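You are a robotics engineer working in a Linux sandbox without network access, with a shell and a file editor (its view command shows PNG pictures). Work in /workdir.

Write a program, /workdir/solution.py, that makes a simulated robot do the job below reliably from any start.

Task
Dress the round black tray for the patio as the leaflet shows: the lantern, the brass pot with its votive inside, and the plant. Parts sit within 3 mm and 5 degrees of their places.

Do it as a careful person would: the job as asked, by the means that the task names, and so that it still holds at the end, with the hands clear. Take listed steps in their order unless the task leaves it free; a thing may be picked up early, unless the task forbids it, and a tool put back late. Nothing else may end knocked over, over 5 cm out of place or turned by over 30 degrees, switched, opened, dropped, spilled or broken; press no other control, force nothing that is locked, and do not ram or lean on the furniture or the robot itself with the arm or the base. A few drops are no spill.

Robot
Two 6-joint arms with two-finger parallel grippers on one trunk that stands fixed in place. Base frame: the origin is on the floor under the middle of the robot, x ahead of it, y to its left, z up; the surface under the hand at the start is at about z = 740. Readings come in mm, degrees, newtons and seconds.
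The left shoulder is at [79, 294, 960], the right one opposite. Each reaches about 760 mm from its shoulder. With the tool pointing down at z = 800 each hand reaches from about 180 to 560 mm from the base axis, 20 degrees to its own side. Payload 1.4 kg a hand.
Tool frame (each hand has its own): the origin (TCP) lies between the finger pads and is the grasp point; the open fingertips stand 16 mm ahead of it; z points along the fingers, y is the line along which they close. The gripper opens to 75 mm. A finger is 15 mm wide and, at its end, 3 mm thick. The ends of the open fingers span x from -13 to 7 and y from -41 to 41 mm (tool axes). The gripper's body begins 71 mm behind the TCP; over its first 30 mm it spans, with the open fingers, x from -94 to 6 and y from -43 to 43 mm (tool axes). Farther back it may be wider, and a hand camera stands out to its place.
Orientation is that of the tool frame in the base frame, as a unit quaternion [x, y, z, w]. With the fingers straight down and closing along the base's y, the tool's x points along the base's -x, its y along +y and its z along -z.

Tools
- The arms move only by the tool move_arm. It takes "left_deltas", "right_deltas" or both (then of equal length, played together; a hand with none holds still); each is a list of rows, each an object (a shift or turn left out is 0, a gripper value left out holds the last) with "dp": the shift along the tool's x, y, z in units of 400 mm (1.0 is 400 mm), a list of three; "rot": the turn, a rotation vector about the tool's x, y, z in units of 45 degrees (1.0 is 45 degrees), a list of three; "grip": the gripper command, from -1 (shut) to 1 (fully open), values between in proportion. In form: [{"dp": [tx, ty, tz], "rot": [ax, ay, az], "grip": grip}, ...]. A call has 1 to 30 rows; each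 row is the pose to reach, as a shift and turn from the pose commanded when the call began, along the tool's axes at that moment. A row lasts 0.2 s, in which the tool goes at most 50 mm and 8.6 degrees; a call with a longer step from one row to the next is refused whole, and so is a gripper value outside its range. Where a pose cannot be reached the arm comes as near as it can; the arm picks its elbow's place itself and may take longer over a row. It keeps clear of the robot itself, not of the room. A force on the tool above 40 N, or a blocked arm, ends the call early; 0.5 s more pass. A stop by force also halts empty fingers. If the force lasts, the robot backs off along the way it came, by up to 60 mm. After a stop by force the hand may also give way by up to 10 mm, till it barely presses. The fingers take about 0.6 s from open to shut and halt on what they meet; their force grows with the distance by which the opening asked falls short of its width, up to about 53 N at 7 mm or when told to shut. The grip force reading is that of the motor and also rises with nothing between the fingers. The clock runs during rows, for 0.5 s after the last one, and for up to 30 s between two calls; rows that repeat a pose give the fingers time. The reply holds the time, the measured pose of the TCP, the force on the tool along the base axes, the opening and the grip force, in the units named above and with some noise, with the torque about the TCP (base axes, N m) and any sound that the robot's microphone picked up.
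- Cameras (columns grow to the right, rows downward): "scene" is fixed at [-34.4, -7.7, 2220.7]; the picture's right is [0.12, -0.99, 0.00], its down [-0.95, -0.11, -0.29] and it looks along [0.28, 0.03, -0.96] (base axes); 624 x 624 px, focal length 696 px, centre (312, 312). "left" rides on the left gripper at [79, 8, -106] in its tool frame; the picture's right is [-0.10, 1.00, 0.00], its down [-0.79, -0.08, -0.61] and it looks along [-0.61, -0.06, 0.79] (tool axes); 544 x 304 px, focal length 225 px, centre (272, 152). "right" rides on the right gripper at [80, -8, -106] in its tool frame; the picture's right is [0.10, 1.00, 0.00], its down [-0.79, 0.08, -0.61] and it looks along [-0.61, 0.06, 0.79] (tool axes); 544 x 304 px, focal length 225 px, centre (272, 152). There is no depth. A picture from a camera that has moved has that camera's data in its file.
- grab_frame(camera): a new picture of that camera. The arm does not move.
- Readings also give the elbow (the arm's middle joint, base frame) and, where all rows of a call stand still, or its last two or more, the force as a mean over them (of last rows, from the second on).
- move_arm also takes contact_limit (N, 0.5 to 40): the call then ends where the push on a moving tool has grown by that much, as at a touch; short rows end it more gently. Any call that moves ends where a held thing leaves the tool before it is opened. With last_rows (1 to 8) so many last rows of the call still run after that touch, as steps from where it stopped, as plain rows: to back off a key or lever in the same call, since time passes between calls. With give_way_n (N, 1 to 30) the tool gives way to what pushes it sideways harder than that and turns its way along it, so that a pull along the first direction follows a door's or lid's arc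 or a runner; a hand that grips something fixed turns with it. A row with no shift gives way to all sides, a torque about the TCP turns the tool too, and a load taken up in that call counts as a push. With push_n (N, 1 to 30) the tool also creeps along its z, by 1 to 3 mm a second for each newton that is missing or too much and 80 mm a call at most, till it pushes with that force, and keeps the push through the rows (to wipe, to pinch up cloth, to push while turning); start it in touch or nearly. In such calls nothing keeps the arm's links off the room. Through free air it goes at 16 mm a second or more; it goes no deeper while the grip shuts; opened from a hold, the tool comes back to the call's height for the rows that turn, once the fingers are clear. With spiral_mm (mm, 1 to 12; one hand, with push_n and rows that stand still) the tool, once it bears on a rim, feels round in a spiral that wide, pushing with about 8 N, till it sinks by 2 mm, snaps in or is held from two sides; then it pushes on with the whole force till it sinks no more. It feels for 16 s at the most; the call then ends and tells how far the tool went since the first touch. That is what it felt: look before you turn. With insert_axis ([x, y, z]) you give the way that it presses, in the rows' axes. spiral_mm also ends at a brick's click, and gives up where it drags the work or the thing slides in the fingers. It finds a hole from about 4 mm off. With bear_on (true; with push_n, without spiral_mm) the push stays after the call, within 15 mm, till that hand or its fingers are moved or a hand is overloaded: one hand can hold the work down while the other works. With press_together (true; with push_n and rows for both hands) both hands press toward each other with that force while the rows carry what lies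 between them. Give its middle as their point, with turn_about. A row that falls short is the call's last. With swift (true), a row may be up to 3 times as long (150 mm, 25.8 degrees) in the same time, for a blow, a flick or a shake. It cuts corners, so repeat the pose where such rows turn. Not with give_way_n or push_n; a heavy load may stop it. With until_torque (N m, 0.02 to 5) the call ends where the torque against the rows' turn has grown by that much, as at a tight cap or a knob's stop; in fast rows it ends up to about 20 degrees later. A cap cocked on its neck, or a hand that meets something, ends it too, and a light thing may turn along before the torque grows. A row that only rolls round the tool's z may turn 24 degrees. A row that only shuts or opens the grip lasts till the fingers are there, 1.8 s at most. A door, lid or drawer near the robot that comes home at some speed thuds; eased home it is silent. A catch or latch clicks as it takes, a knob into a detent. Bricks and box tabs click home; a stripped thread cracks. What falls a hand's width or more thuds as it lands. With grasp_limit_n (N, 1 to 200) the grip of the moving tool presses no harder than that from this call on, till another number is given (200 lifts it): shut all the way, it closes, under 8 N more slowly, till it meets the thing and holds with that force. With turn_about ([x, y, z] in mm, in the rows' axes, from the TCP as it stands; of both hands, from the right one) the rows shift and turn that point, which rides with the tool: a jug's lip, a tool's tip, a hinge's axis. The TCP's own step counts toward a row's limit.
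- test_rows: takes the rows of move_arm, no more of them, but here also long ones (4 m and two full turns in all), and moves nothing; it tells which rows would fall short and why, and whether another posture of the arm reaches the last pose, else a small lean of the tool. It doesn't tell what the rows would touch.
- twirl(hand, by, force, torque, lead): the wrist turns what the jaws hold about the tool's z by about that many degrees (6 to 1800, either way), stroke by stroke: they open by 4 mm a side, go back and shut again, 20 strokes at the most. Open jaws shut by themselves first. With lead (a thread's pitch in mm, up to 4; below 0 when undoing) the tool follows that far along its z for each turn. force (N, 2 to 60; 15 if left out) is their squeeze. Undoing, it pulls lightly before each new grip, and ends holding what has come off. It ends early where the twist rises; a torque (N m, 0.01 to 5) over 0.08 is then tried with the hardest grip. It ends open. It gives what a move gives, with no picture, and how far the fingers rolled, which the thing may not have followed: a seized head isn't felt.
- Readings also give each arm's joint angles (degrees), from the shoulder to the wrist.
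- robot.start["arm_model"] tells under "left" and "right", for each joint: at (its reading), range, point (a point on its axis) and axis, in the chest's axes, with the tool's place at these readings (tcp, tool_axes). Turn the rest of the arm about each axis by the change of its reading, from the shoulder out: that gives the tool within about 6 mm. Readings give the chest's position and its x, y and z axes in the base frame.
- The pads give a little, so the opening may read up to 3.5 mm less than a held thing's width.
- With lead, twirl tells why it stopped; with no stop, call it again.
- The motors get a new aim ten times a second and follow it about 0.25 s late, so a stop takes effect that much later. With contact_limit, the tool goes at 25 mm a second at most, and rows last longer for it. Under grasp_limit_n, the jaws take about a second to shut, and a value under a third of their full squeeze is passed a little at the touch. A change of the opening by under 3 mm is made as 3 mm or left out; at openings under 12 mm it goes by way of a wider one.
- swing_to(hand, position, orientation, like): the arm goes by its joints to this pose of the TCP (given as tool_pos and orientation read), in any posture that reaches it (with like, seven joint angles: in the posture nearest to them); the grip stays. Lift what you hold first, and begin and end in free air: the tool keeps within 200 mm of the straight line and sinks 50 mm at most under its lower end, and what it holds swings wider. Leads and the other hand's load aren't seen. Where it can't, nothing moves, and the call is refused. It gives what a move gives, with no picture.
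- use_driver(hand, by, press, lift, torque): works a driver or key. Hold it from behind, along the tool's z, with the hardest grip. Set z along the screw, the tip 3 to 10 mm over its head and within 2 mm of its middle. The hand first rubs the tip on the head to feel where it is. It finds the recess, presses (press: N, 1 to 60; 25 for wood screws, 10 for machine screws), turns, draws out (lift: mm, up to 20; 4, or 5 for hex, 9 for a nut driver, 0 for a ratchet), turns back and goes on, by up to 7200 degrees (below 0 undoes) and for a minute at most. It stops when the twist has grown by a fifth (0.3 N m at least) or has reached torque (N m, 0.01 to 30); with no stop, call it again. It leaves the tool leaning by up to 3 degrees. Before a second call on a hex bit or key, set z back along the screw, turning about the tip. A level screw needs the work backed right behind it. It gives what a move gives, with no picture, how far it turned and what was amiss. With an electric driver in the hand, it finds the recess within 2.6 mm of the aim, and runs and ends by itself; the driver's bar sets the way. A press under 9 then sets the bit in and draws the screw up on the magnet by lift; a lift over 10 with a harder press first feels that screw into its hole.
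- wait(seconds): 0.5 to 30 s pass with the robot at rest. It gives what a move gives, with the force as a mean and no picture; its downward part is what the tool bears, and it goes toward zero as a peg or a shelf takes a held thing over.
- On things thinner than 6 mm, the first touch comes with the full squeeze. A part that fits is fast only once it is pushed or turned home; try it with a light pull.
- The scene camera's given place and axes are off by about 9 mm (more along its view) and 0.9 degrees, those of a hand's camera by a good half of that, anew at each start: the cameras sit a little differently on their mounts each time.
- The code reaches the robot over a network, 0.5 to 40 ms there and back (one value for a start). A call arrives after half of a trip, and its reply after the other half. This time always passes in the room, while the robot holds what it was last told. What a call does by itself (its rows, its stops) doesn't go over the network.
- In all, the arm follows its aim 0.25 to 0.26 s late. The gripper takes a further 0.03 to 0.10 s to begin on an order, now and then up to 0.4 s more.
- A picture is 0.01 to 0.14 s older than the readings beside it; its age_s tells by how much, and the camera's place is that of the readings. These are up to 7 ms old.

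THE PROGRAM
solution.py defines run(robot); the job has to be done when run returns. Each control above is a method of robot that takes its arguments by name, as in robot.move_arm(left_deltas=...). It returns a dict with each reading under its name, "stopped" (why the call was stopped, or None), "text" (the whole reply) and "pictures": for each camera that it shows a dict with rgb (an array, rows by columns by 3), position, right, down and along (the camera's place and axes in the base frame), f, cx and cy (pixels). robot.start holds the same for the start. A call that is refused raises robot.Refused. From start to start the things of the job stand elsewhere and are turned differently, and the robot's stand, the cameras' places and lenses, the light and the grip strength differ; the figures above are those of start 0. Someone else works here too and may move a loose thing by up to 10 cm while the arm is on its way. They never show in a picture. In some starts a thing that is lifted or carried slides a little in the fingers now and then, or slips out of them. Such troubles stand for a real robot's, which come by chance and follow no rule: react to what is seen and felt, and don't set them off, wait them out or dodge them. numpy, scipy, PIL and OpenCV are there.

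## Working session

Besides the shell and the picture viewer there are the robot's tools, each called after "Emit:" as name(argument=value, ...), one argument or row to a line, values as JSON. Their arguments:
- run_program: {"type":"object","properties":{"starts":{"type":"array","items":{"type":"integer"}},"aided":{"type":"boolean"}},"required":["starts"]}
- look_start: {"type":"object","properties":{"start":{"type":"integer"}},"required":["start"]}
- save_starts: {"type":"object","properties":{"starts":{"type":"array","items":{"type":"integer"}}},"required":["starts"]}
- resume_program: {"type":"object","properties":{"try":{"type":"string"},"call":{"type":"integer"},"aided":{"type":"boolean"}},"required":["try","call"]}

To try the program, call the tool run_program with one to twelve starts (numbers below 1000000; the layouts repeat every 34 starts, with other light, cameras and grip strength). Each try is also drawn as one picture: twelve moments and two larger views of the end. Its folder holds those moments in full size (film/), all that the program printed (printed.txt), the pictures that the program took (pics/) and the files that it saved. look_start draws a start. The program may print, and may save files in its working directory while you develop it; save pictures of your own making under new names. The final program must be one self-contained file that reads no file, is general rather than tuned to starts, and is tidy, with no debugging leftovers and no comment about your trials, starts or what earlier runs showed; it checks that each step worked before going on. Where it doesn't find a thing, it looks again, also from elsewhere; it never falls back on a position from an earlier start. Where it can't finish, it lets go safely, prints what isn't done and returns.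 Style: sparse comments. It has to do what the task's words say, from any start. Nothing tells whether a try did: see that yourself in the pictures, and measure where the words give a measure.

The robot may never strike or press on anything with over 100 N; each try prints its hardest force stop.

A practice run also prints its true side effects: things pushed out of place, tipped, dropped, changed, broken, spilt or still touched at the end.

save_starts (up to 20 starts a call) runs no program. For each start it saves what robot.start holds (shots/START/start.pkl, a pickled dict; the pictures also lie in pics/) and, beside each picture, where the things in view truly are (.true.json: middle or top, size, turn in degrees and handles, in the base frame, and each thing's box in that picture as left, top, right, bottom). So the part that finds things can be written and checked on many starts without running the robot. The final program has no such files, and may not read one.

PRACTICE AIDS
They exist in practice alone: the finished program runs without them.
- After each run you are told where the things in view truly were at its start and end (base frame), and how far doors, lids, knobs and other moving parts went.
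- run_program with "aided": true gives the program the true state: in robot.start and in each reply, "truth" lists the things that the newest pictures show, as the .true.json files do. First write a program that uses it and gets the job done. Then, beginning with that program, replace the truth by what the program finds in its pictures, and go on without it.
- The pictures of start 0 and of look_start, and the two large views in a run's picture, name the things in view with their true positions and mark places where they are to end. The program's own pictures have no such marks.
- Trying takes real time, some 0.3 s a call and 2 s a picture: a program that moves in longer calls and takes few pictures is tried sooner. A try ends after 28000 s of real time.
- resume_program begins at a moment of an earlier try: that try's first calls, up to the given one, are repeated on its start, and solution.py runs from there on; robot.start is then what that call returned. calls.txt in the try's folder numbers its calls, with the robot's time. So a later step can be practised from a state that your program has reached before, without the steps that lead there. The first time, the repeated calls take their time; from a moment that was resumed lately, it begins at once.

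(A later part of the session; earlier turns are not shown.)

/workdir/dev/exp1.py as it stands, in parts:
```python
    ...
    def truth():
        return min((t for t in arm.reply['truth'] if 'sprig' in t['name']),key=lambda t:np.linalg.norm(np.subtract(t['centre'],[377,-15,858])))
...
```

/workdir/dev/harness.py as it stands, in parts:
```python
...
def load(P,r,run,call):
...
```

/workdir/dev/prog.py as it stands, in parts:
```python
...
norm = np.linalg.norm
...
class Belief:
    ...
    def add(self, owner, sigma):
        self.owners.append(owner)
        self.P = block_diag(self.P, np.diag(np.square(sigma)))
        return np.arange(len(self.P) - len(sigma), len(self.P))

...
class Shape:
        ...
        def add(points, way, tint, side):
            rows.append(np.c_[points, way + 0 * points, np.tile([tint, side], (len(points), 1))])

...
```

```bash
cd /workdir && cat > t151.py <<'E'
# final sprig leans in dev runs: runs...
import sys,pickle,glob,os;import numpy as np
np.set_printoptions(precision=1,suppress=True,linewidth=200)
H=np.array([(x,y) for x in(-24.5,24.5) for y in(-24.5,24.5)])
allv=[];worst=[]
for d in sorted(sum((glob.glob(f'runs/{r}*') for r in sys.argv[1:]),[])):
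    if not os.path.exists(d+'/truth.pkl'): continue
    log=pickle.load(open(d+'/truth.pkl','rb'));last={};pl=None;tray=None
    for c,(n,k,r) in enumerate(log):
        t=r.get('truth') or []
        for x in t:
            if 'planter' in x['name']: pl=x
            if x['name']=='round tray': tray=x
        if pl is None: continue
        a=np.radians((pl['yaw']+45)%90-45);R=np.array([[np.cos(a),-np.sin(a)],[np.sin(a),np.cos(a)]])
        for x in t:
            if 'boxwood' in x['name'] and abs(x['centre'][2]-858)<2.5:
                e=np.array(x['centre'][:2])-np.array(pl['centre'][:2])-H@R.T
                i=np.linalg.norm(e,axis=1).argmin()
                if np.linalg.norm(e[i])<7: last[i]=(e[i],x['tilt'],np.array(x['centre'][:2])-np.array(tray['centre'][:2])-(7.7,-84.7)-H[i])
    print(d[5:],' '.join(f"{i}:{last[i][0]} t{last[i][1]} a{np.linalg.norm(last[i][2]):.1f}" for i in sorted(last)))
    allv+=[(i,*v[0],v[1],np.linalg.norm(v[2])) for i,v in last.items()]
    if last: worst.append((max(np.linalg.norm(v[0]) for v in last.values()),max(np.linalg.norm(v[2]) for v in last.values())))
v=np.array(allv);r=np.linalg.norm(v[:,1:3],axis=1)
print(len(v),'rel >3',(r>3).mean(),'>2.5',(r>2.5).mean(),'abs>3',(v[:,4]>3).mean(),'runs',(np.array(worst)>3).mean(0))
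print(np.histogram(r,np.arange(0,4.6,.5))[0],np.histogram(v[:,3],np.arange(0,5.1,.5))[0])
E
OMP_NUM_THREADS=1 python t151.py 034 035 036 040 043; python - <<'E'
import pickle
log=pickle.load(open('/workdir/runs/043_start408/truth.pkl','rb'))
for n,k,r in log[::-1]:
    t=r.get('truth') or []
    s=[x for x in t if 'boxwood' in x['name']]
    if s: print(s[0]); print([x for x in t if 'planter' in x['name']]); break
E
```

```text
034_start304 0:[ 1.1 -1.1] t1 a2.9 1:[ 1.9 -2.1] t3 a3.3 2:[0.1 0.1] t0 a2.2 3:[0.9 1.1] t2 a2.8
034_start311 0:[-0.5 -0.5] t1 a0.8 1:[-0.5 -1.5] t2 a1.8 2:[0.5 0.5] t0 a0.8 3:[ 0.5 -0.5] t0 a1.1
034_start312 0:[0.1 0.9] t0 a1.8 1:[-2.1  0.9] t2 a1.2 2:[-0.9  0.1] t0 a0.8 3:[-0.1  0.1] t0 a0.8
034_start314 0:[0.5 0.5] t0 a0.8 1:[0.5 0.5] t0 a0.8 2:[1.5 1.5] t2 a0.8 3:[-2.5 -2.5] t3 a5.0
034_start316 0:[1.5 0.5] t2 a2.8 1:[0.5 1.5] t2 a2.2 2:[0.5 0.5] t0 a1.8 3:[-0.5  0.5] t0 a0.8
034_start320 0:[1.1 1.9] t2 a3.6 1:[ 0.9 -0.1] t1 a1.8 2:[-0.9  1.1] t2 a2.3 3:[0.9 1.1] t0 a2.8
034_start325 0:[0.5 0.5] t0 a0.3 1:[ 0.5 -1.5] t2 a1.8 2:[1.5 1.5] t2 a1.4 3:[-0.5  0.5] t0 a1.2
034_start329 1:[0.5 0.5] t0 a0.3 2:[ 0.5 -0.5] t0 a0.8 3:[0.5 1.5] t0 a1.2
034_start333 0:[-0.1  1.1] t0 a1.7 1:[0.1 0.1] t0 a0.3 2:[-0.1  0.9] t0 a1.2 3:[ 0.1 -0.1] t0 a0.8
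034_start339 0:[0.5 0.5] t0 a0.8 1:[ 0.5 -1.5] t2 a2.0 2:[-0.5  0.5] t0 a0.3 3:[-0.5  0.5] t0 a0.3
035_start344 0:[-2.5 -0.5] t2 a3.3 1:[ 1.5 -0.5] t1 a1.1 2:[-2.5 -0.5] t2 a3.3 3:[0.5 0.5] t0 a0.3
035_start349 0:[-2.5 -2.5] t3 a4.3 1:[-0.5 -0.5] t0 a1.4 2:[-0.5 -0.5] t0 a1.4 3:[ 0.5 -0.5] t0 a0.8
035_start350 0:[1.5 0.5] t1 a1.8 1:[-1.5  2.5] t3 a2.5 2:[ 0.5 -0.5] t0 a1.1 3:[-1.5  0.5] t2 a1.2
035_start351 0:[0.5 0.5] t1 a1.2 1:[0.5 0.5] t0 a1.2 2:[-0.5  0.5] t0 a1.7 3:[ 1.5 -2.5] t3 a2.0
035_start354 0:[0.5 0.5] t0 a2.2 1:[1.5 1.5] t2 a3.6 2:[-0.5  0.5] t0 a1.4 3:[1.5 1.5] t2 a3.6
035_start356 0:[1.5 1.5] t1 a2.2 1:[0.5 0.5] t0 a0.8 2:[-0.5  0.5] t0 a0.3 3:[-0.5  1.5] t0 a1.2
035_start363 0:[2.5 1.5] t2 a2.2 1:[2.5 1.5] t2 a2.2 2:[2.5 1.5] t2 a2.2 3:[1.5 2.5] t2 a2.3
035_start367 0:[1.5 0.5] t1 a1.1 1:[2.5 1.5] t2 a1.8 2:[0.5 0.5] t0 a0.8 3:[-0.5 -1.5] t2 a3.0
035_start371 0:[ 0.1 -0.1] t0 a1.1 1:[ 1.9 -2.1] t2 a3.3 2:[ 1.1 -1.9] t2 a2.5 3:[0.9 0.1] t0 a0.8
035_start372 0:[-0.5 -1.5] t1 a2.9 1:[-0.5 -0.5] t0 a2.0 2:[0.5 0.5] t0 a2.0 3:[-1.5 -2.5] t2 a3.8
036_start374 0:[ 1.5 -2.5] t3 a2.5 1:[ 1.5 -2.5] t2 a2.5 2:[ 0.5 -2.5] t2 a2.0 3:[0.5 0.5] t0 a1.4
036_start378 0:[-0.1  0.1] t1 a1.2 1:[0.1 0.1] t0 a0.3 2:[-0.1  0.9] t0 a1.2 3:[ 1.1 -0.1] t0 a1.1
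036_start383 0:[1.5 0.5] t1 a2.2 1:[ 0.5 -0.5] t0 a0.8 2:[ 1.5 -2.5] t2 a2.5 3:[0.5 0.5] t0 a1.4
036_start384 0:[0.1 0.9] t0 a2.8 1:[ 0.9 -0.1] t0 a2.9 2:[0.1 1.1] t0 a3.0 3:[-2.1 -1.9] t3 a1.8
036_start388 0:[ 0.1 -0.1] t0 a2.0 1:[-0.1 -0.1] t0 a1.1 2:[2.1 0.1] t2 a3.8 3:[-2.1 -2.9] t3 a3.0
036_start390 0:[0.5 0.5] t0 a1.4 1:[1.5 1.5] t2 a2.8 2:[0.5 0.5] t0 a1.4 3:[ 0.5 -0.5] t0 a0.8
036_start392 0:[0.5 0.5] t1 a1.8 1:[ 0.5 -0.5] t0 a2.0 2:[1.5 1.5] t2 a3.0 3:[0.5 0.5] t0 a1.8
036_start397 0:[0.5 2.5] t2 a2.3 1:[0.5 1.5] t0 a1.4 2:[0.5 0.5] t0 a0.8 3:[-2.5 -2.5] t3 a3.6
036_start400 0:[-1.5 -1.5] t3 a2.2 1:[1.5 0.5] t2 a1.8 2:[-0.5  0.5] t0 a0.3 3:[-1.5 -2.5] t3 a3.0
036_start403 0:[ 0.5 -2.5] t3 a2.8 1:[1.5 0.5] t1 a0.8 2:[-1.5 -1.5] t2 a2.8 3:[0.5 1.5] t1 a1.2
040_start415 0:[0.9 0.8] t0 a8.1 1:[1.8 2.1] t3 a6.2 2:[ 2.2 -2.1] t4 a5.9 3:[2.1 3.2] t4 a2.2
040_start420 0:[1.5 0.5] t2 a2.2 1:[ 1.5 -2.5] t2 a2.5 2:[-0.5 -2.5] t3 a1.8 3:[0.5 0.5] t0 a1.4
040_start421 0:[1.1 0.9] t1 a2.2 1:[ 0.9 -0.1] t0 a0.8 2:[-1.9 -2.9] t4 a2.2 3:[0.9 0.1] t0 a1.4
040_start423 0:[1.5 1.5] t1 a2.2 1:[0.5 0.5] t0 a0.8 2:[-1.5 -2.5] t3 a3.0 3:[-1.5 -2.5] t3 a3.0
040_start425 0:[0.5 1.5] t2 a2.2 1:[0.5 1.5] t2 a2.2 2:[ 1.5 -2.5] t3 a2.0 3:[0.5 0.5] t0 a1.2
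040_start428 0:[0.5 0.5] t0 a0.3 1:[0.5 0.5] t0 a0.3 2:[0.5 0.5] t0 a0.3 3:[ 0.5 -0.5] t0 a0.8
040_start429 
040_start430 0:[0.5 0.5] t0 a0.3 1:[0.5 0.5] t0 a0.3 2:[0.5 0.5] t0 a0.3 3:[0.5 0.5] t0 a0.3
040_start432 0:[0.5 0.5] t0 a0.3 1:[ 0.5 -2.5] t2 a2.8 2:[-0.5  0.5] t1 a1.2 3:[ 0.5 -0.5] t1 a0.8
040_start433 0:[-2.4  1.3] t2 a0.8 1:[2.3 2.4] t3 a2.8 2:[-0.3 -1.4] t2 a2.5 3:[2.4 2.7] t4 a3.6
043_start408 0:[-0.5  0.5] t1 a1.2 1:[1.5 0.5] t0 a0.8 2:[ 1.5 -2.5] t3 a2.9 3:[0.5 0.5] t0 a0.3
043_start409 0:[-0.5  0.5] t1 a1.2 1:[1.5 1.5] t2 a1.4 2:[0.5 0.5] t0 a0.3 3:[ 1.5 -1.5] t2 a2.0
043_start410 0:[ 1.5 -2.5] t3 a3.3 1:[1.5 1.5] t1 a2.2 2:[0.5 0.5] t0 a0.8 3:[1.5 1.5] t2 a2.2
043_start411 0:[-1.5 -1.5] t2 a2.2 1:[ 0.5 -0.5] t0 a1.1 2:[1.5 1.5] t2 a2.2 3:[ 1.5 -0.5] t2 a2.0
043_start413 0:[0.1 0.9] t0 a2.2 1:[-2.1 -1.1] t3 a1.4 2:[1.1 1.1] t2 a3.6 3:[0.9 0.1] t0 a2.2
043_start414 0:[1.5 0.5] t1 a1.8 1:[0.5 0.5] t0 a0.8 2:[-0.5 -0.5] t0 a0.8 3:[-0.5  0.5] t0 a0.3
043_start416 0:[0.5 0.5] t0 a1.4 1:[-2.5 -2.5] t4 a2.8 2:[-2.5 -0.5] t2 a2.2 3:[ 0.5 -0.5] t0 a0.8
043_start419 0:[0.5 0.5] t0 a0.8 1:[0.5 0.5] t0 a0.8 2:[0.5 0.5] t0 a0.8 3:[0.5 0.5] t0 a0.8
043_start427 0:[1.5 0.5] t1 a0.3 1:[0.5 0.5] t0 a1.2 2:[1.5 1.5] t2 a1.2 3:[0.5 0.5] t0 a1.2
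043_start431 0:[-2.5 -2.5] t3 a2.2 1:[-0.5 -1.5] t0 a1.1 2:[ 1.5 -0.5] t2 a2.8 3:[-0.5  0.5] t0 a1.4
195 rel >3 0.05641025641025641 >2.5 0.2153846153846154 abs>3 0.1282051282051282 runs [0.2 0.4]
[ 9 84  9 29 22 31  2  9  0] [94  0 23  0 51  0 22  0  5  0]
{'name': 'boxwood sprig', 'centre': [378.0, -67.0, 858.0], 'size': [45.0, 45.0, 138.0], 'yaw': 111.0, 'tilt': 3, 'foot_top_z': [788.0, 928.0]}
[{'name': 'round planter', 'centre': [352.0, -40.0, 794.0], 'size': [112.0, 112.0, 98.0], 'yaw': 0.0, 'tilt': 0, 'foot_top_z': [745.0, 843.0]}]
```

```bash
cd /workdir && cat > t152.py <<'E'
# per planting: lean (ahead, side) after release, after each nudge look, next view, final
import sys,pickle,glob,os,re;import numpy as np
from scipy.spatial.transform import Rotation as Ro
np.set_printoptions(precision=1,suppress=True,linewidth=220)
H=np.array([(x,y) for x in(-24.5,24.5) for y in(-24.5,24.5)])
for d in sorted(sum((glob.glob(f'runs/{r}*') for r in sys.argv[1:]),[])):
    if not os.path.exists(d+'/truth.pkl'): continue
    log=pickle.load(open(d+'/log.pkl','rb'));pl=None;seen=[{} for _ in log]
    for c,(n,k,r) in enumerate(log):
        t=r.get('truth') or []
        for x in t:
            if 'planter' in x['name']: pl=x
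        if pl is None or n!='grab_frame': continue
        a=np.radians((pl['yaw']+45)%90-45);R=np.array([[np.cos(a),-np.sin(a)],[np.sin(a),np.cos(a)]])
        for x in t:
            if 'boxwood' in x['name'] and abs(x['centre'][2]-858)<3.5:
                e=np.array(x['centre'][:2])-np.array(pl['centre'][:2])-H@R.T
                i=np.linalg.norm(e,axis=1).argmin()
                if np.linalg.norm(e[i])<7: seen[c][i]=(e[i],x['tilt'],x['yaw'])
    txt=open(d+'/log.txt').read()
    rel=[int(x) for x in re.findall(r'\[(\d+)\] release',txt)]
    nud=[(int(a),b) for a,b in re.findall(r'\[(\d+)\] nudge (.*)',txt)]
    done=set()
    for c in rel:
        new=[i for cc in range(c,c+12) for i in seen[cc] if i not in done]
        if not new: continue
        i=new[0];done.add(i)
        q=[log[cc][2] for cc in range(c-1,c+1) if 'right_orientation' in log[cc][2]][0]
        z=Ro.from_quat(q['right_orientation']).as_matrix()[:,2];ah=z[:2]/np.linalg.norm(z[:2]);B=np.array([ah,[-ah[1],ah[0]]])
        s=[];prev=None
        for cc in range(c,len(log)):
            if i in seen[cc]:
                e,t,y=seen[cc][i];key=(tuple(np.round(e)),t)
                if key!=prev: s.append(f"+{cc-c}:{B@e}t{t}y{y:.0f}");prev=key
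        print(d[5:].replace('_start','/'),c,i,'ah%.0f'%np.degrees(np.arctan2(ah[1],ah[0])),' '.join(s),'| N',[b.split('[')[1][:-1].split() for a,b in nud if c<a<c+16][-1:])
E
OMP_NUM_THREADS=1 python t152.py 043 040 | cut -c1-250
```

```text
040/415 739 3 ah50 +4:[-2.1  0.2]t3y154 +8:[-1.4  0.8]t3y154 +10:[ 0.6 -1.5]t1y154 +52:[ 1.4 -0.8]t0y154 +54:[ 0.7 -0.1]t0y154 +205:[ 4.3 -1.7]t5y146 +209:[ 2.4 -0.2]t4y139 +271:[ 3.7 -0.1]t4y141 | N [['0.39', '-0.6', '-0.66']]
040/415 794 2 ah49 +4:[-2.8  0.9]t4y-162 +8:[0.8 1.4]t2y-162 +10:[1.5 0.6]t0y-162 +12:[ 2.1 -0.2]t0y-162 +117:[ 1.4 -0.8]t0y-162 +120:[ 0.7 -0.1]t0y-162 +122:[ 1.4 -0.8]t0y-162 +128:[ 0.7 -0.1]t0y-162 +150:[-2.6  1.4]t4y-168 +154:[-3.5  1.4]t4y-169 +
040/415 1051 1 ah1 +4:[-3.2  2.1]t4y-164 +6:[0.8 2.1]t2y-167 +8:[1.8 1.1]t2y-168 +105:[1.8 2.1]t3y-168 | N [['0.94', '1.21', '-1.78']]
040/415 1157 0 ah61 +4:[-2.9  0.8]t4y136 +6:[-2.4 -0.1]t3y136 +8:[ 1.2 -0.4]t0y137 | N [['0.67', '0.07', '-0.57']]
040/420 438 3 ah41 +4:[-2.8 -0.9]t4y140 +6:[-1.5  0.6]t3y141 +8:[0.7 0.1]t0y140 | N [['0.34', '-0.47', '0.17']]
040/420 517 2 ah72 +4:[-2.5 -0.3]t3y166 +6:[-1.6  0. ]t2y165 +8:[ 0.6 -0.3]t0y166 +10:[-2.8  0.6]t3y166 +158:[-2.5 -0.3]t3y166 | N [['1.04', '-0.96', '3.37']]
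040/420 591 1 ah20 +4:[-3.2 -1.5]t4y126 +6:[-1.6  0.1]t2y126 +8:[ 1.6 -0.1]t0y126 +10:[ 0.5 -2.9]t2y126 | N [['0.28', '0.1', '0.56']]
040/420 667 0 ah39 +4:[-2.7 -1. ]t4y114 +6:[-1.5  0.6]t2y114 +8:[ 1.5 -0.6]t2y110 | N [['2.03', '-1.12', '1.27']]
040/421 414 3 ah41 +4:[-2.8 -0.1]t4y115 +6:[-2.2  0.7]t3y116 +8:[1.4 0.2]t0y116 +198:[ 0.8 -0.6]t0y116 | N [['0.58', '0.15', '-0.56']]
040/421 464 2 ah81 +4:[-2.1  0.6]t3y-174 +6:[-1.9 -0.4]t3y-175 +8:[ 1.2 -0.9]t0y-178 +10:[-0.1  0.9]t2y-179 +148:[-1.1  0.8]t2y-179 +150:[-1.2  1.8]t2y-179 +155:[-3.2  1.4]t4y-179 | N [['0.6', '-1.08', '0.22']]
040/421 538 1 ah23 +4:[-2.3 -0.2]t4y-84 +6:[-0.1 -0. ]t1y-84 +8:[ 1.7 -0.8]t1y-85 +74:[-0.1 -0. ]t0y-85 +76:[ 0.8 -0.4]t0y-85 | N [['0.39', '-0.87', '-0.44']]
040/421 615 0 ah52 +4:[-2.8  0.3]t4y155 +6:[-1.6 -1.3]t2y155 +8:[ 0.6 -0.9]t0y155 +10:[ 1.4 -0.3]t1y153 | N [['-0.24', '0.37', '-0.24']]
040/423 649 3 ah31 +4:[-2.6 -1.4]t4y105 +6:[-1.5  0.3]t3y105 +8:[ 1.5 -0.3]t0y106 +10:[-1.   1.2]t2y106 +165:[-2.1 -0.5]t3y106 | N [['-0.38', '0.39', '0.54']]
040/423 730 2 ah71 +4:[-2.8  0.6]t3y145 +6:[-0.6  0.3]t2y144 +8:[0.3 0.6]t1y144 +10:[1.6 0. ]t0y144 +12:[0.9 1.9]t2y144 +86:[-2.8  0.6]t3y144 | N [['-0.56', '0.63', '-0.67']]
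040/423 806 1 ah20 +4:[0.6 0.3]t0y64 +8:[ 1.2 -1. ]t1y64 +72:[0.6 0.3]t0y65 | N [['-0.48', '-0.89', '-1.36']]
040/423 881 0 ah51 +4:[-2.1  0.2]t3y154 +6:[-1.5 -0.5]t2y154 +8:[1.5 0.5]t0y153 +10:[ 2.1 -0.2]t0y152 +12:[ 2.1 -0.2]t1y150 | N [['-0.36', '-0.04', '-0.31']]
040/425 381 3 ah51 +4:[-3.5  0.4]t4y146 +6:[-2.3 -1.2]t3y147 +8:[-0.7  0.1]t1y146 +79:[ 0.7 -0.1]t0y146 | N [['-0.12', '0.69', '-0.5']]
040/425 456 2 ah72 +4:[-2.8  0.6]t3y176 +6:[-0.  -1.6]t1y176 +8:[ 0.6 -0.3]t0y177 +12:[-1.9 -2.2]t3y177 | N [['-0.16', '0.55', '-0.6']]
040/425 533 1 ah22 +4:[-2.9 -0.5]t3y125 +6:[-2.  -0.8]t2y125 +8:[ 1.6 -0.1]t1y126 +10:[2.  0.8]t2y126 +83:[1.  1.2]t2y126 | N [['0.24', '0.52', '-0.14']]
040/425 612 0 ah42 +4:[-3.5 -0.2]t4y115 +6:[-0.7 -0. ]t1y114 +10:[1.4 0.8]t2y114 | N [['1.55', '0.25', '2.26']]
040/428 376 3 ah49 +4:[-2.9 -0.5]t3y154 +8:[ 0.7 -0.1]t0y152 +10:[ 0.6 -1.5]t1y152 +49:[0.1 0.7]t1y152 +54:[ 0.6 -1.5]t1y152 +58:[0.1 0.7]t1y152 +60:[0.1 0.7]t0y152 +125:[ 0.6 -1.5]t0y152 +127:[-0.1 -0.7]t0y152 | N [['0.2', '0.41', '-0.93']]
040/428 426 2 ah70 +4:[-2.9  0.6]t3y121 +6:[-2.5 -0.4]t2y121 +8:[-0.3 -0.6]t1y120 +82:[-0.3 -0.6]t0y120 | N [['-0.69', '0.31', '0.42']]
040/428 504 1 ah19 +4:[-3.2 -1.6]t3y94 +6:[-0.6 -0.3]t2y94 +8:[ 1.3 -1. ]t1y94 +12:[0.6 0.3]t0y93 | N [['0.16', '-0.06', '0.96']]
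040/428 580 0 ah50 +4:[-3.5  0.3]t4y94 +6:[-1.5 -0.6]t2y94 +8:[ 0.7 -0.1]t0y93 | N [['-0.25', '0.09', '-0.84']]
040/430 407 3 ah39 +4:[-2.7 -1. ]t4y143 +6:[-1.5  0.6]t3y143 +8:[-0.1  0.7]t1y143 +83:[0.7 0.1]t0y143 | N [['-0.06', '0.18', '0.66']]
040/430 486 2 ah69 +4:[-2.9  0.5]t3y145 +6:[-1.6 -0.1]t3y145 +8:[1.6 0.1]t1y143 +10:[ 1.9 -0.9]t1y143 +155:[-0.6  0.3]t1y143 +161:[ 0.6 -0.3]t0y143 | N [['1.77', '0.36', '1.21']]
040/430 561 1 ah18 +4:[-2.8 -0.6]t3y126 +6:[-2.5  0.3]t3y126 +8:[0.6 0.3]t0y126 +10:[0.6 0.3]t1y126 +73:[0.6 0.3]t0y126 +75:[ 0.3 -0.6]t1y126 +80:[0.6 0.3]t0y126 | N [['0.8', '-0.04', '1.16']]
040/430 637 0 ah49 +4:[-3.5  0.2]t4y155 +6:[-0.7  0. ]t2y155 +8:[ 0.7 -0. ]t0y155 | N [['0.07', '1.13', '0.89']]
040/432 398 3 ah40 +4:[-2.1 -0.2]t4y155 +6:[-2.1 -0.2]t3y155 +8:[0.7 0.1]t1y155 | N [['-0.68', '-0.11', '-0.58']]
040/432 475 2 ah79 +4:[-1.6  0.2]t3y154 +6:[-0.6  0.4]t2y154 +8:[ 1.6 -0.2]t1y153 +146:[0.4 0.6]t1y153 +148:[-0.4 -0.6]t0y153 +153:[0.4 0.6]t1y153 +155:[-0.4 -0.6]t0y153 +157:[-0.4 -0.6]t1y153 | N [['0.73', '0.95', '0.02']]
040/432 552 1 ah21 +4:[-1.9 -0.9]t3y94 +6:[-1.6  0.1]t3y94 +8:[1.9 0.9]t0y93 +10:[-0.1 -1.6]t2y92 | N [['0.03', '0.06', '-0.09']]
040/432 624 0 ah50 +4:[-3.5  0.3]t4y94 +6:[-1.5 -0.6]t2y94 +8:[ 0.7 -0.1]t0y94 | N [['-0.15', '0.26', '-0.65']]
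040/433 409 3 ah41 +4:[-2.8 -0.1]t3y116 +6:[-2.1 -0.7]t2y116 +8:[ 0.1 -1.3]t1y117 +86:[-0.7 -0.6]t0y117 +90:[ 0.1 -1.3]t0y117 +196:[-0.7 -0.6]t0y117 +219:[-0.   0.1]t0y118 +249:[ 2.9 -0.3]t3y118 +272:[ 4.3 -0.2]t4y120 +275:[ 3.6 -1. ]t4y125 +658:[ 2.
040/433 489 2 ah68 +4:[-3.4  0.7]t3y176 +6:[-1.8 -0.8]t2y176 +8:[-0.3  0.9]t1y176 +10:[-0.6  1.8]t2y175 +139:[0.7 1.3]t2y176 +155:[1.  1.8]t2y176 +195:[-0.3  2.4]t3y176 +392:[0.7 1.3]t3y176 +578:[-0.3  2.4]t3y176 +580:[0.7 2.8]t3y176 +691:[1.4 0.9]t1
040/433 951 1 ah42 +4:[-3.6 -0.9]t4y-32 +6:[-3.6 -0.9]t3y-32 +8:[-0.6 -3.6]t3y-31 +116:[-0.8 -2.8]t3y-31 +118:[-0.1 -2.1]t3y-31 +163:[-0.1 -2.1]t4y-31 +229:[2.6 0.9]t3y-30 +314:[3.3 0.2]t3y-30 | N [['-0.16', '-4.5', '-1.65']]
040/433 1299 0 ah52 +4:[-3.6  0.2]t4y39 +6:[-0.6  1.3]t2y38 +8:[1.4 0.3]t0y37 +10:[-0.4  2.7]t2y37 | N [['0.21', '-0.12', '0.27']]
043/408 418 3 ah39 +4:[-2.7 -1. ]t4y144 +6:[-0.7 -0.1]t2y144 +8:[ 0.1 -0.7]t1y144 +10:[ 1.5 -0.6]t0y142 +12:[-0.1  0.7]t1y142 +50:[0.7 0.1]t0y142 | N [['1.03', '0.25', '0.61']]
043/408 469 2 ah69 +4:[-2.5 -0.4]t3y114 +8:[ 0.6 -0.3]t0y112 +10:[-1.8 -2.3]t3y112 | N [['-0.21', '1.08', '-0.69']]
043/408 541 1 ah21 +4:[-2.9 -0.5]t3y126 +6:[-1.9 -0.9]t2y126 +8:[ 1.2 -1. ]t1y126 +10:[0.6 0.3]t0y127 +77:[ 1.2 -1. ]t0y127 | N [['-0.5', '-0.66', '-0.26']]
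043/408 619 0 ah39 +4:[-2.7 -1. ]t4y145 +6:[-2.1 -0.2]t3y145 +8:[ 1.5 -0.6]t1y145 +10:[-0.1  0.7]t1y145 | N [['0.89', '-0.23', '1.15']]
043/409 459 3 ah42 +4:[-2.8 -0.8]t4y114 +6:[-1.4 -0.8]t3y114 +8:[ 1.4 -0.6]t1y115 +10:[ 0.1 -2.1]t2y115 | N [['0.25', '0.12', '-0.53']]
043/409 536 2 ah72 +4:[-2.8  0.7]t3y174 +6:[-1.6  0. ]t2y175 +8:[ 0.6 -0.3]t0y175 | N [['-0.29', '-0.05', '0.74']]
043/409 613 1 ah21 +4:[-1.6  0.1]t3y125 +8:[ 1.6 -0.1]t0y128 +10:[1.  1.2]t2y128 +99:[1.9 0.9]t2y128 | N [['0.22', '-0.43', '0.59']]
043/409 708 0 ah53 +4:[-2.1  0.3]t3y-59 +6:[-1.5 -0.5]t2y-59 +8:[ 0.7 -0.1]t1y-59 +10:[ 2.1 -0.3]t1y-60 +12:[0.1 0.7]t1y-61 | N [['0.56', '0.25', '0.61']]
043/410 379 3 ah12 +4:[-1.8 -1.2]t2y145 +8:[ 0.4 -0.6]t0y146 +10:[1.6 0.2]t1y145 +12:[1.8 1.2]t2y145 | N [['1.05', '1.09', '1.77']]
043/410 462 2 ah63 +4:[-2.9  0.2]t3y123 +6:[-1.6 -0.2]t2y123 +8:[0.2 0.7]t1y123 +10:[ 0.7 -0.2]t0y123 +12:[-0.2 -0.7]t1y123 +75:[ 0.7 -0.2]t0y123 | N [['0.58', '-0.32', '0.71']]
043/410 540 1 ah33 +4:[-2.1 -0.5]t3y106 +6:[-1.5  0.4]t2y106 +8:[2.1 0.5]t1y106 | N [['1.02', '0.58', '0.31']]
043/410 618 0 ah43 +4:[-2.8 -0.8]t4y145 +6:[-1.4 -0.8]t2y145 +8:[ 1.4 -0.7]t1y145 +10:[-0.6 -2.9]t3y145 | N [['0.98', '-0.39', '-0.46']]
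043/411 476 3 ah42 +4:[-3.5 -0.2]t4y64 +6:[-1.5  0.6]t2y65 +8:[0.7 0. ]t1y65 +10:[ 0.8 -1.4]t2y65 | N [['-0.69', '-2.16', '-1.6']]
043/411 551 2 ah71 +4:[-2.9  0.6]t3y145 +6:[-0.6  0.3]t1y144 +8:[1.3 1. ]t1y144 +10:[ 1.9 -0.9]t2y144 | N [['0.14', '0.58', '0.65']]
043/411 622 1 ah21 +4:[-2.9 -0.5]t3y155 +6:[-0.6 -0.3]t1y156 +77:[-0.6 -0.3]t0y156 +82:[ 0.3 -0.6]t1y156 +86:[-0.3  0.6]t0y156 | N [['0.67', '1.01', '0.89']]
043/411 700 0 ah52 +4:[-3.5  0.4]t3y-64 +6:[-1.9  1.6]t3y-64 +8:[ 1.3 -0.9]t1y-64 +10:[-2.1  0.2]t2y-64 | N [['0.76', '-1.53', '0.48']]
043/413 362 3 ah20 +4:[-2.6 -1.1]t3y119 +6:[-2.3 -0.2]t3y119 +8:[0.3 1. ]t1y119 +83:[0.3 1. ]t0y119 +87:[1.2 0.7]t0y119 +89:[ 0.9 -0.2]t0y119 | N [['0.04', '0.85', '0.43']]
043/413 441 2 ah71 +4:[-3.1 -0.1]t3y145 +6:[-0.9 -0.4]t2y145 +8:[0.7 1.2]t1y144 +10:[ 1.4 -0.7]t2y146 | N [['0.43', '1.01', '-0.68']]
043/413 521 1 ah22 +4:[-2.3 -0.2]t3y96 +6:[-0.7  1.3]t1y96 +8:[1.2 0.5]t0y95 +10:[1.6 1.5]t1y95 +77:[-2.3 -0.2]t3y95 | N [['-0.7', '0.49', '-0.56']]
043/413 594 0 ah41 +4:[-2.9  1.1]t4y55 +6:[0.7 0.6]t0y55 | N [['-0.25', '-0.54', '2.98']]
043/414 424 3 ah49 +4:[-2.9 -0.5]t3y156 +6:[-2.1  0.2]t2y155 +8:[ 0.7 -0.1]t0y155 +10:[ 1.4 -0.8]t1y155 +75:[-0.6  1.5]t1y155 +82:[ 0.7 -0.1]t0y155 +84:[ 0.7 -0.1]t1y155 +153:[ 0.7 -0.1]t0y155 | N [['0.', '-0.28', '0.83']]
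043/414 500 2 ah68 +4:[-2.5 -0.5]t3y175 +6:[-2.5 -0.5]t2y175 +8:[0.3 0.7]t0y176 | N [['-0.13', '0.96', '-0.82']]
043/414 573 1 ah21 +4:[-3.2 -1.4]t3y94 +6:[-2.5  0.4]t3y94 +8:[0.6 0.3]t0y93 +10:[ 0.3 -0.6]t1y93 +72:[0.6 0.3]t0y93 | N [['0.79', '0.33', '0.88']]
043/414 648 0 ah49 +4:[-2.9 -0.5]t4y35 +6:[-1.5 -0.6]t2y35 +8:[ 0.7 -0. ]t0y36 +10:[ 1.4 -0.8]t1y36 | N [['0.32', '-0.', '-1.25']]
043/416 463 3 ah40 +4:[-2.7 -1. ]t4y103 +6:[-2.7 -1. ]t3y104 +8:[0.7 0.1]t0y104 | N [['1.12', '-0.49', '-0.41']]
043/416 539 2 ah71 +4:[-2.9  0.6]t3y24 +6:[-1.6 -0. ]t1y25 +8:[ 0.6 -0.3]t1y25 +10:[-1.3  2.2]t2y25 | N [['0.15', '-0.99', '0.9']]
043/416 614 1 ah20 +4:[-3.2 -1.5]t4y95 +6:[-0.6 -0.3]t1y95 +8:[ 1.6 -0. ]t1y94 +10:[-3.2 -1.5]t4y94 | N [['-0.01', '-0.45', '-0.05']]
043/416 690 0 ah50 +4:[-3.5  0.3]t4y42 +6:[-0.7  0.1]t1y42 +8:[ 0.7 -0.1]t0y42 | N [['-0.2', '-0.64', '-0.75']]
043/419 405 3 ah18 +4:[-2.8 -0.7]t3y93 +6:[-1.6 -0. ]t3y93 +8:[1.6 0. ]t0y92 +10:[-1.   1.9]t2y92 +160:[0.6 0.3]t0y92 | N [['0.2', '0.42', '0.3']]
043/419 480 2 ah70 +4:[-3.2  1.5]t4y-179 +6:[-0.6  0.3]t2y-180 +8:[ 0.6 -0.3]t0y-180 | N [['-0.03', '-0.48', '0.68']]
043/419 555 1 ah8 +4:[-2.7 -1.2]t3y85 +6:[-1.6 -0.3]t3y86 +8:[1.7 1.3]t0y87 +10:[0.7 1.4]t0y88 +73:[0.6 0.4]t0y88 | N [['0.45', '1.16', '-0.76']]
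043/419 631 0 ah49 +4:[-2.8  0.9]t4y87 +6:[-1.4  0.8]t2y87 +8:[1.5 0.6]t0y87 +10:[ 0.7 -0.1]t0y87 | N [['0.33', '-0.2', '0.07']]
043/427 577 3 ah41 +4:[-2.9  0.5]t4y92 +8:[ 0.1 -0.7]t1y92 +77:[0.7 0.1]t0y92 | N [['0.17', '-0.6', '1.19']]
043/427 650 2 ah72 +4:[0.  1.6]t1y83 +8:[0.3 0.6]t0y83 +10:[ 1.9 -1. ]t2y83 | N [['-0.38', '0.7', '-0.47']]
043/427 729 1 ah20 +4:[-2.9 -0.5]t4y93 +6:[-1.9 -0.9]t3y94 +8:[1.9 0.9]t1y93 +10:[ 1.6 -0. ]t1y93 +47:[0.6 0.3]t0y93 | N [['1.28', '1.25', '1.25']]
043/427 779 0 ah52 +4:[-2.7  1. ]t4y-55 +6:[-0.7  0.1]t2y-54 +8:[ 0.7 -0.1]t1y-54 +12:[ 1.3 -0.9]t1y-54 | N [['0.35', '-0.27', '0.69']]
043/431 563 3 ah28 +4:[-3.4 -1.1]t4y105 +6:[-2.  -0.6]t2y105 +8:[0.7 0.2]t1y106 +70:[-0.2  0.7]t0y106 +72:[-1.6  0.3]t1y106 +77:[0.7 0.2]t1y106 +79:[-1.6  0.3]t1y106 +81:[-1.1  1.1]t0y106 +83:[-1.1  1.1]t1y106 +168:[-0.2  0.7]t1y106 +170:[-0.2  0.7]t
043/431 636 2 ah67 +4:[-2.5 -0.5]t3y-146 +6:[-2.9  0.4]t3y-146 +8:[ 0.7 -0.3]t1y-145 +10:[ 0.1 -1.6]t2y-145 | N [['0.56', '-0.95', '0.23']]
043/431 734 1 ah19 +4:[-3.8 -0.3]t3y87 +6:[-2.9 -0.6]t3y87 +8:[0.6 0.3]t1y89 +79:[ 0.3 -0.6]t0y89 +84:[-1.  -1.3]t1y89 +86:[ 0.3 -0.6]t0y89 +95:[-1.  -1.3]t0y89 | N [['-0.57', '-0.22', '-0.07']]
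043/431 814 0 ah47 +4:[-3.5  0.1]t4y-116 +6:[-2.1  0.1]t2y-116 +8:[ 0.7 -0. ]t1y-117 +10:[-3.5  0.1]t3y-118 | N [['0.68', '0.11', '1.75']]
```

```bash
cd /workdir && grep -n -i -E 'sprig|LEAVES|HOLES' src/b_shapes.py src/d_vision.py src/e_scene.py src/g_hands.py | head -70
```

```text
src/b_shapes.py:128:HOLES = circle(34.6, 78.1, (45 + 90 * np.arange(4)) * RAD)
src/b_shapes.py:133:LEAVES, SPRIG_DEPTH = 101., 34.
src/b_shapes.py:173:        + [(r, z, PALE, side, ALL, x, y) for x, y, z in HOLES for r, side in ((7.05, IN), (4.05, OUT))],
src/b_shapes.py:175:    'sprig': Shape(
src/b_shapes.py:177:        walls=[(3.5, 5, 3.5, 55, GREEN)], kg=.02, tip=True, give=4, waist=LEAVES),
src/e_scene.py:7:SPRIG_RESTS = (23, [0]), (63, [0]), (45, [-20, 20, 40]), (107, [90]), (130, [0, 30, 60])
src/e_scene.py:8:SPRIG_PROBES = np.array(
src/e_scene.py:25:        self.parts = {name: Thing(self.belief, name) for name in SHAPES if name not in ('hand', 'sprig')}
src/e_scene.py:26:        self.sprigs = [Thing(self.belief, 'sprig') for _ in HOLES]
src/e_scene.py:32:        return [thing for thing in [*self.parts.values(), *self.sprigs] if thing.T is not None]
src/e_scene.py:205:            if thing.name not in ('tray', 'sprig') and not thing.holder and (z == TABLE or lying):
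src/e_scene.py:226:        """The planter's pose, turned so that its holes lie on those in the pictures."""
src/e_scene.py:228:        dots = np.vstack([hole + circle(r, 0, np.arange(8) * np.pi / 4) for hole in HOLES for r in (3, 6)])
src/e_scene.py:276:        """How green each pixel is, and the height of what may hide a sprig there."""
src/e_scene.py:282:        for shape, T in self.bodies([self.tray, *self.sprigs]):
src/e_scene.py:293:    def sprig_shares(maps, middles, axes):
src/e_scene.py:294:        """The green share of the leaves, the stem and beside each, given the leaves' middle and the way the top points."""
src/e_scene.py:299:            points = middles[:, None] + SPRIG_PROBES[:, :1] * across[:, None] + (SPRIG_PROBES[:, 1:2] - LEAVES) * axes[:, None]
src/e_scene.py:306:                group = SPRIG_PROBES[:, 2] == k
src/e_scene.py:311:    def leafy(self, view, sprig):
src/e_scene.py:312:        T = sprig.pose()
src/e_scene.py:313:        shares = self.sprig_shares([(view, self.greenery(view))], (T @ [0, 0, LEAVES, 1])[None, :3], T[None, :3, 2])
src/e_scene.py:317:    def sprig_score(self, maps, middles, axes):
src/e_scene.py:318:        """How well sprigs fit the pictures. One that does not lie flat on the table needs something to rest on."""
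src/e_scene.py:319:        leaves, stem, by_leaves, by_stem = self.sprig_shares(maps, middles, axes)
src/e_scene.py:321:        room = np.min([shape.distance(carry(inverse(T), points)) for shape, T in self.bodies([self.leaflet, *self.sprigs])], 0)
src/e_scene.py:325:        return (leaves * (.6 + .6 * stem - .35 * by_stem - .3 * by_leaves)
src/e_scene.py:328:    def socket(self, sprig, near):
src/e_scene.py:329:        """Takes a sprig to stand in the hole of the block or the planter that is close to this point. False if there is none."""
src/e_scene.py:330:        for host, holes in (self.block, SOCKETS), (self.planter, HOLES):
src/e_scene.py:331:            for foot in holes - [0, 0, SPRIG_DEPTH] if host.T is not None else ():
src/e_scene.py:336:                    sprig.put(shift(*spot()), sigmas(8, 3))
src/e_scene.py:337:                    self.rest(sprig, host, spot, .7)
src/e_scene.py:338:                    sprig.loosen(0, 2)
src/e_scene.py:342:    def find_sprigs(self, views, sprigs):
src/e_scene.py:343:        """Searches pictures for these sprigs; those that do not show become unknown."""
src/e_scene.py:348:        def erase(sprig):
src/e_scene.py:350:                seen = carry(inverse(view.camera) @ sprig.pose(), sprig.shape.skin * [1.1, 1.1, 1])
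src/e_scene.py:351:                for part in (seen[sprig.shape.skin[:, Z] > 60], seen[sprig.shape.skin[:, Z] < 65]):
src/e_scene.py:369:                best = np.argsort(-self.sprig_score(maps, middles, axes))[:keep].repeat(600 // keep)
src/e_scene.py:372:            scores = self.sprig_score(maps, middles, axes)
src/e_scene.py:375:        for sprig in self.sprigs:
src/e_scene.py:376:            if sprig in sprigs:
src/e_scene.py:377:                sprig.T = sprig.holder = None
src/e_scene.py:378:            elif sprig.T is not None:
src/e_scene.py:379:                erase(sprig)
src/e_scene.py:380:        for sprig in sprigs:
src/e_scene.py:381:            score, middle, axis = max((likeliest(*rest) for rest in SPRIG_RESTS), key=lambda found: found[0])
src/e_scene.py:382:            dbg('sprig', middle - 32 * axis, axis, score)
src/e_scene.py:385:            if axis[Z] < .9 or not self.socket(sprig, middle):
src/e_scene.py:386:                sprig.put(along(axis, middle - LEAVES * axis), sigmas((4, 4, 2), (1.5, 1.5, 3)) if abs(axis[Z]) < .01 else sigmas(4, 3))
src/e_scene.py:387:            self.revisit(views, sprig)
src/e_scene.py:388:            erase(sprig)
src/g_hands.py:46:         'sprig': Hold([(slanted(70 + slant / 3, slant), (slant - 48) / 16) for slant in (48, 55, 62, 69, 76)], 37, 34, 8, 27, 27)}
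src/g_hands.py:47:BY_LEAVES = Hold([(slanted(height + 6 * (slant < 50), side * slant), abs(slant - 90) / 40 + abs(height - 100) / 4)
src/g_hands.py:55:TURNING = {'sprig': (BY_LEAVES, BY_STEM, ASKEW), 'votive': [lying_hold(24, 40, 20)], 'candle': [lying_hold(50, 46, 25)]}
src/g_hands.py:76:    def holds(self, sprig):
src/g_hands.py:77:        return sprig.T is not None and norm(sprig.spot() - self.spot()) < 6 and sprig.tilt() < 10 * RAD
src/g_hands.py:108:        if thing in self.sprigs and (not fit or fit.count < 28):
src/g_hands.py:177:        if arm.held not in self.sprigs or arm.held.tilt() < 45 * RAD:
src/g_hands.py:178:            return UP * (45 if arm.held in self.sprigs else max(self.headroom(arm.held), 24))
src/g_hands.py:187:        socketed = thing in self.sprigs and thing.tilt() < 8 * RAD
src/g_hands.py:386:        grasp = HOLDS['sprig'].grasps[1][0] if thing in self.sprigs else TURNING.get(thing.name, [HOLDS[thing.name]])[0].grasps[2][0]
src/g_hands.py:413:                    if thing not in self.sprigs:
src/g_hands.py:427:        swings = arm.hold is BY_STEM  # the leaves may sink, and must not catch on anything
src/g_hands.py:438:        if arm.held not in self.sprigs and self.set_aside(arm, avoid):
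```

```bash
cd /workdir && OMP_NUM_THREADS=1 python t138.py 3 043_start416 618 620 622 624 694 698 2>&1 | tail -3; sed -n 120,180p src/b_shapes.py; cat t138.py; sed -n '/^\[614\]/,/^\[627\]/p' runs/043_start416/log.txt | cut -c1-260
```

```text
    parts = [np.linspace(a, b, int(norm(b - a) / step) + 1, endpoint=False) for a, b in zip(points, points[1:])]
    return np.vstack(parts + [points[-1:]])


def outline(corners, tint):
    return [(a, b, tint) for a, b in zip(corners, corners[1:])]


HOLES = circle(34.6, 78.1, (45 + 90 * np.arange(4)) * RAD)
SOCKETS = circle(56.6, 40., (45 + 90 * np.arange(4)) * RAD)
FINGER = np.array([[-42, 0, -37.9], [-16.7, 0, 1.6], [-4.5, 0, 15.4], [5.7, 0, 15.3], [7.2, 2.1, 14.1],
                   [9.3, 5.7, -15.4], [12.5, 18.1, -53.8], [17.4, 15.1, -63.2]])
OPEN = 75.
LEAVES, SPRIG_DEPTH = 101., 34.

SHAPES = {
    'tray': Shape(
        [(0, 0), (159.5, 0), (161, 19.5), (157.5, 19.5), (156, 6), (0, 6)],
        [(160.7, 18, DARK, IN, FAR), (159, 3.5, DARK, IN, NEAR), (155, 8.3, PALE, IN, FAR)],
        paint=[(130, 6, 'black'), (60, 6, 'black')]),
    'lantern base': Shape(
        [(0, 0), (56, 0), (59.5, 4), (59.5, 15.5), (56.2, 15.5), (56.2, 7), (28.2, 7), (28.2, 27.5), (25.3, 27.5), (25.3, 7), (0, 7)],
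        [(59.25, 15.3, PALE, IN, ALL), (56.2, 15.1, PALE, OUT, FAR), (28.1, 27.3, PALE, IN, ALL), (25.4, 27.3, PALE, OUT, ALL)],
        paint=[(52, 10, 'white'), (35, 10, 'white'), (4, 20, 'white')], kg=.17),
    'candle': Shape(
        [(0, 0), (23, 0), (23, 79.5), (4, 78), (3, 90), (0, 90)],
        [(22.4, 79.5, PALE, IN, FAR), (22.9, 1.3, PALE, IN, NEAR)], [(23, 6, 23, 76, PALE), (3.8, 81, 2.4, 88, GOLD)],
        paint=[(14, 79, 'cream'), (14, 40, 'cream'), (14, 5, 'cream')], kg=.08, fades=PALE, waist=40),
    'sleeve': Shape(
        [(48.2, 0), (54, 0), (54, 149.5), (48.2, 149.5), (48.2, 0)],
        [(54.1, 148.8, PALE, IN, ALL), (48.2, 149.4, PALE, OUT, ALL), (53.8, .9, PALE, IN, NEAR)], [(54, 5, 54, 145, PALE)],
        paint=[(51, 149, 'white')], kg=.36, waist=75),
    'lantern lid': Shape(
        [(0, 0), (47, 0), (47, 6), (55, 6), (55, 10.5), (41, 15), (40, 21), (9, 25), (11, 27), (11, 42.5), (0, 42.5)],
        [(55.3, 10.2, PALE, IN, ALL), (40.9, 20.9, PALE, IN, NEAR), (41.2, 16.4, PALE, OUT, NEAR),
         (11.8, 41.2, PALE, OUT, FAR), (10.9, 25.9, PALE, OUT, NEAR)],
        paint=[(48, 12, 'white'), (30, 22, 'white'), (5, 42, 'black')], kg=.13),
    'pot': Shape(
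        [(0, 0), (42, 0), (52, 16), (52.5, 61.5), (48.6, 61.5), (48.6, 20), (41, 4.5), (23, 4.5), (23, 12), (21, 12), (21, 4.5), (0, 4.5)],
        [(52.3, 61.3, BRASS, IN, ALL), (49, 61.1, BRASS, OUT, ALL), (41.2, 5, BRASS, IN, FAR),
         (22.3, 12.2, BRASS, OUT, FAR), (20, 5, BRASS, IN, FAR)],
        [(52.2, 20, 52.3, 58, BRASS)], paint=[(46, 60, 'brass'), (25, 30, 'brass')], kg=.2, waist=34),
    'votive': Shape(
        [(0, 0), (20, 0), (20, 43.5), (17.5, 43.5), (17.5, 37), (0, 37)],
        [(19.8, 43, PINK, IN, FAR), (17.8, 37.3, GREEN, IN, FAR), (17.6, 43, GREEN, IN, NEAR), (19.5, .8, PINK, IN, NEAR)],
        [(20, 4, 20, 40, PINK)], paint=[(18.5, 42, 'pink'), (7, 40, 'cream')], kg=.05, fades=PINK, waist=22),
    'pot lid': Shape(
        [(0, 0), (47.5, 0), (47.5, 5), (52.3, 5), (52.3, 9.5), (40, 19), (30, 23), (5, 28), (8.3, 32), (8.3, 44), (0, 44.5)],
        [((52.1, 47, 40, 30), (9.5, 14.6, 19.6, 23), GOLD, IN, ALL), ((8.6, 8.6, 7.9, 6.3), (31.4, 42.7, 44.4, 45.2), ANY, EITHER, ALL)],
        paint=[(45, 12, 'brass'), (22, 22, 'brass')], kg=.1),
    'planter': Shape(
        [(0, 0), (53, 0), (56.3, 97), (51.1, 97), (51.1, 77.5), (0, 77.5)],
        [(56.6, 96.7, PALE, IN, ALL), (51.1, 96.6, PALE, OUT, ALL)]
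        + [(r, z, PALE, side, ALL, x, y) for x, y, z in HOLES for r, side in ((7.05, IN), (4.05, OUT))],
        paint=[(53.8, 97, 'white'), (12, 80, 'moss')], kg=.4, waist=49),
    'sprig': Shape(
        [(0, 0), (3.5, 2), (3.5, 62), (17, 72), (22, 90), (22, 118), (12, 136), (0, 138)],
        walls=[(3.5, 5, 3.5, 55, GREEN)], kg=.02, tip=True, give=4, waist=LEAVES),
    'block': Shape(
        [(-55, 0), (55, 0), (55, 40), (-55, 40)], depth=110,
        lines=outline([(55, 55, 40), (-55, 55, 40), (-55, -55, 40), (55, -55, 40), (55, 55, 40)], PALE),
# sheet of raw pictures by call:  cols run call[:x,y,w]...   (crop about x,y of width w)
import sys,pickle,glob;sys.path.insert(0,'dev')
import numpy as np,cv2
from PIL import Image,ImageDraw
cols=int(sys.argv[1]);d=glob.glob(f'runs/{sys.argv[2]}*')[0];log=pickle.load(open(d+'/log.pkl','rb'));items=sys.argv[3:]
w=1500//cols;h=w*304//544
sheet=Image.new('RGB',(cols*w,-(-len(items)//cols)*h))
for i,it in enumerate(items):
    c,*crop=it.split(':');p=list(log[int(c)][2]['pictures'].values())[0]
    im=Image.fromarray(cv2.imdecode(p['png'],cv2.IMREAD_COLOR))
    if crop:
        x,y,s=map(int,crop[0].split(','));im=im.crop((x-s//2,y-s*152//544,x+s//2,y+s*152//544))
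    im=im.resize((w,h),Image.LANCZOS);ImageDraw.Draw(im).text((3,3),c,fill=(255,255,0));sheet.paste(im,(i%cols*w,i//cols*h))
sheet.save('tmp/sheet.png')
[614] release 50
    [616] play r 13 q [ 62.11   4.67 126.17  10.69 -29.4   32.8 ] err [ 0.08 -0.15  0.14 -0.11 -0.22  0.27] way [ 1 -1 -1  1 -1  1]
[618] look 267 right plar:225/93 potd:110/59 pott:27/70 slee:25/32 sprg:14/79
[618]      | planter true [355   2 794] t0 y-90 err [10.8 -0.8 -0.6] t0.1
    [619] play r 6 q [ 60.61   6.6  124.3   10.3  -28.39  31.4 ] err [ 0.27 -0.06 -0.03  0.1  -0.28  0.1 ] way [-1  1 -1 -1  1 -1]
[620] look 268 right plar:229/94 potd:100/56 pott:22/68 slee:25/36 sprg:14/86
[620]      | planter true [355   2 794] t0 y-90 err [10.7 -0.9 -0.6] t0.1
[620] nudge -3.5 [-3.71  0.82  0.4 ]
    [621] play r 5 q [ 59.95   6.96 124.06   9.79 -27.79  30.7 ] err [ 0.11 -0.24  0.23 -0.22  0.03 -0.16] way [-1  1 -1 -1  1 -1]
[622] look 269 right plar:237/95 potd:97/53 pott:21/76 slee:26/31 sprg:14/79
[622]      | planter true [355   2 794] t0 y-90 err [10.7 -0.9 -0.6] t0.1
[622] nudge 0.2 [-0.01 -0.45 -0.05]
    [623] play r 8 q [ 62.34   2.6  124.59  14.79 -29.38  33.1 ] err [-0.03  0.31 -0.17  0.02 -0.09  0.33] way [ 1 -1  1  1 -1  1]
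[624] look 270 left plar:132/88 tray:59/81 land:69/83 leat:17/100 potd:58/100 lane:49/100 slee:51/63 blok:48/100
[624]      | planter true [355   2 794] t0 y-90 err [10.7 -0.9 -0.6] t0.1 | sprig true [328  24 858] t4 y94 err [13.4  1.7 -0. ] t0.0
    [624] go left 1 [ 144.46  527.51 1034.89] [72. -5. 95. 80.  0.  0.]
    [625] play l 23 q [72.2  -5.2  95.29 79.79 -0.1   0.4 ] err [ 0.2  -0.2   0.29 -0.21 -0.1   0.4 ] way [ 1  1 -1  1  1 -1]
[625] leafy [0.64 0.   0.27 0.  ]
[625] placed sprig
[625] choose sprig None inf pitch None
    [625] go right 1 [ 437.5  -415.48  847.47] [ -8.13  40.65  82.86  58.78 -17.53 -15.76]
    [626] play r 22 q [ -8.21  40.64  82.74  58.71 -17.5  -15.8 ] err [-0.08 -0.01 -0.12 -0.07  0.03 -0.04] way [-1  1 -1  1 -1 -1]
[627] look 271 right sprg:19/89 blok:175/100
```

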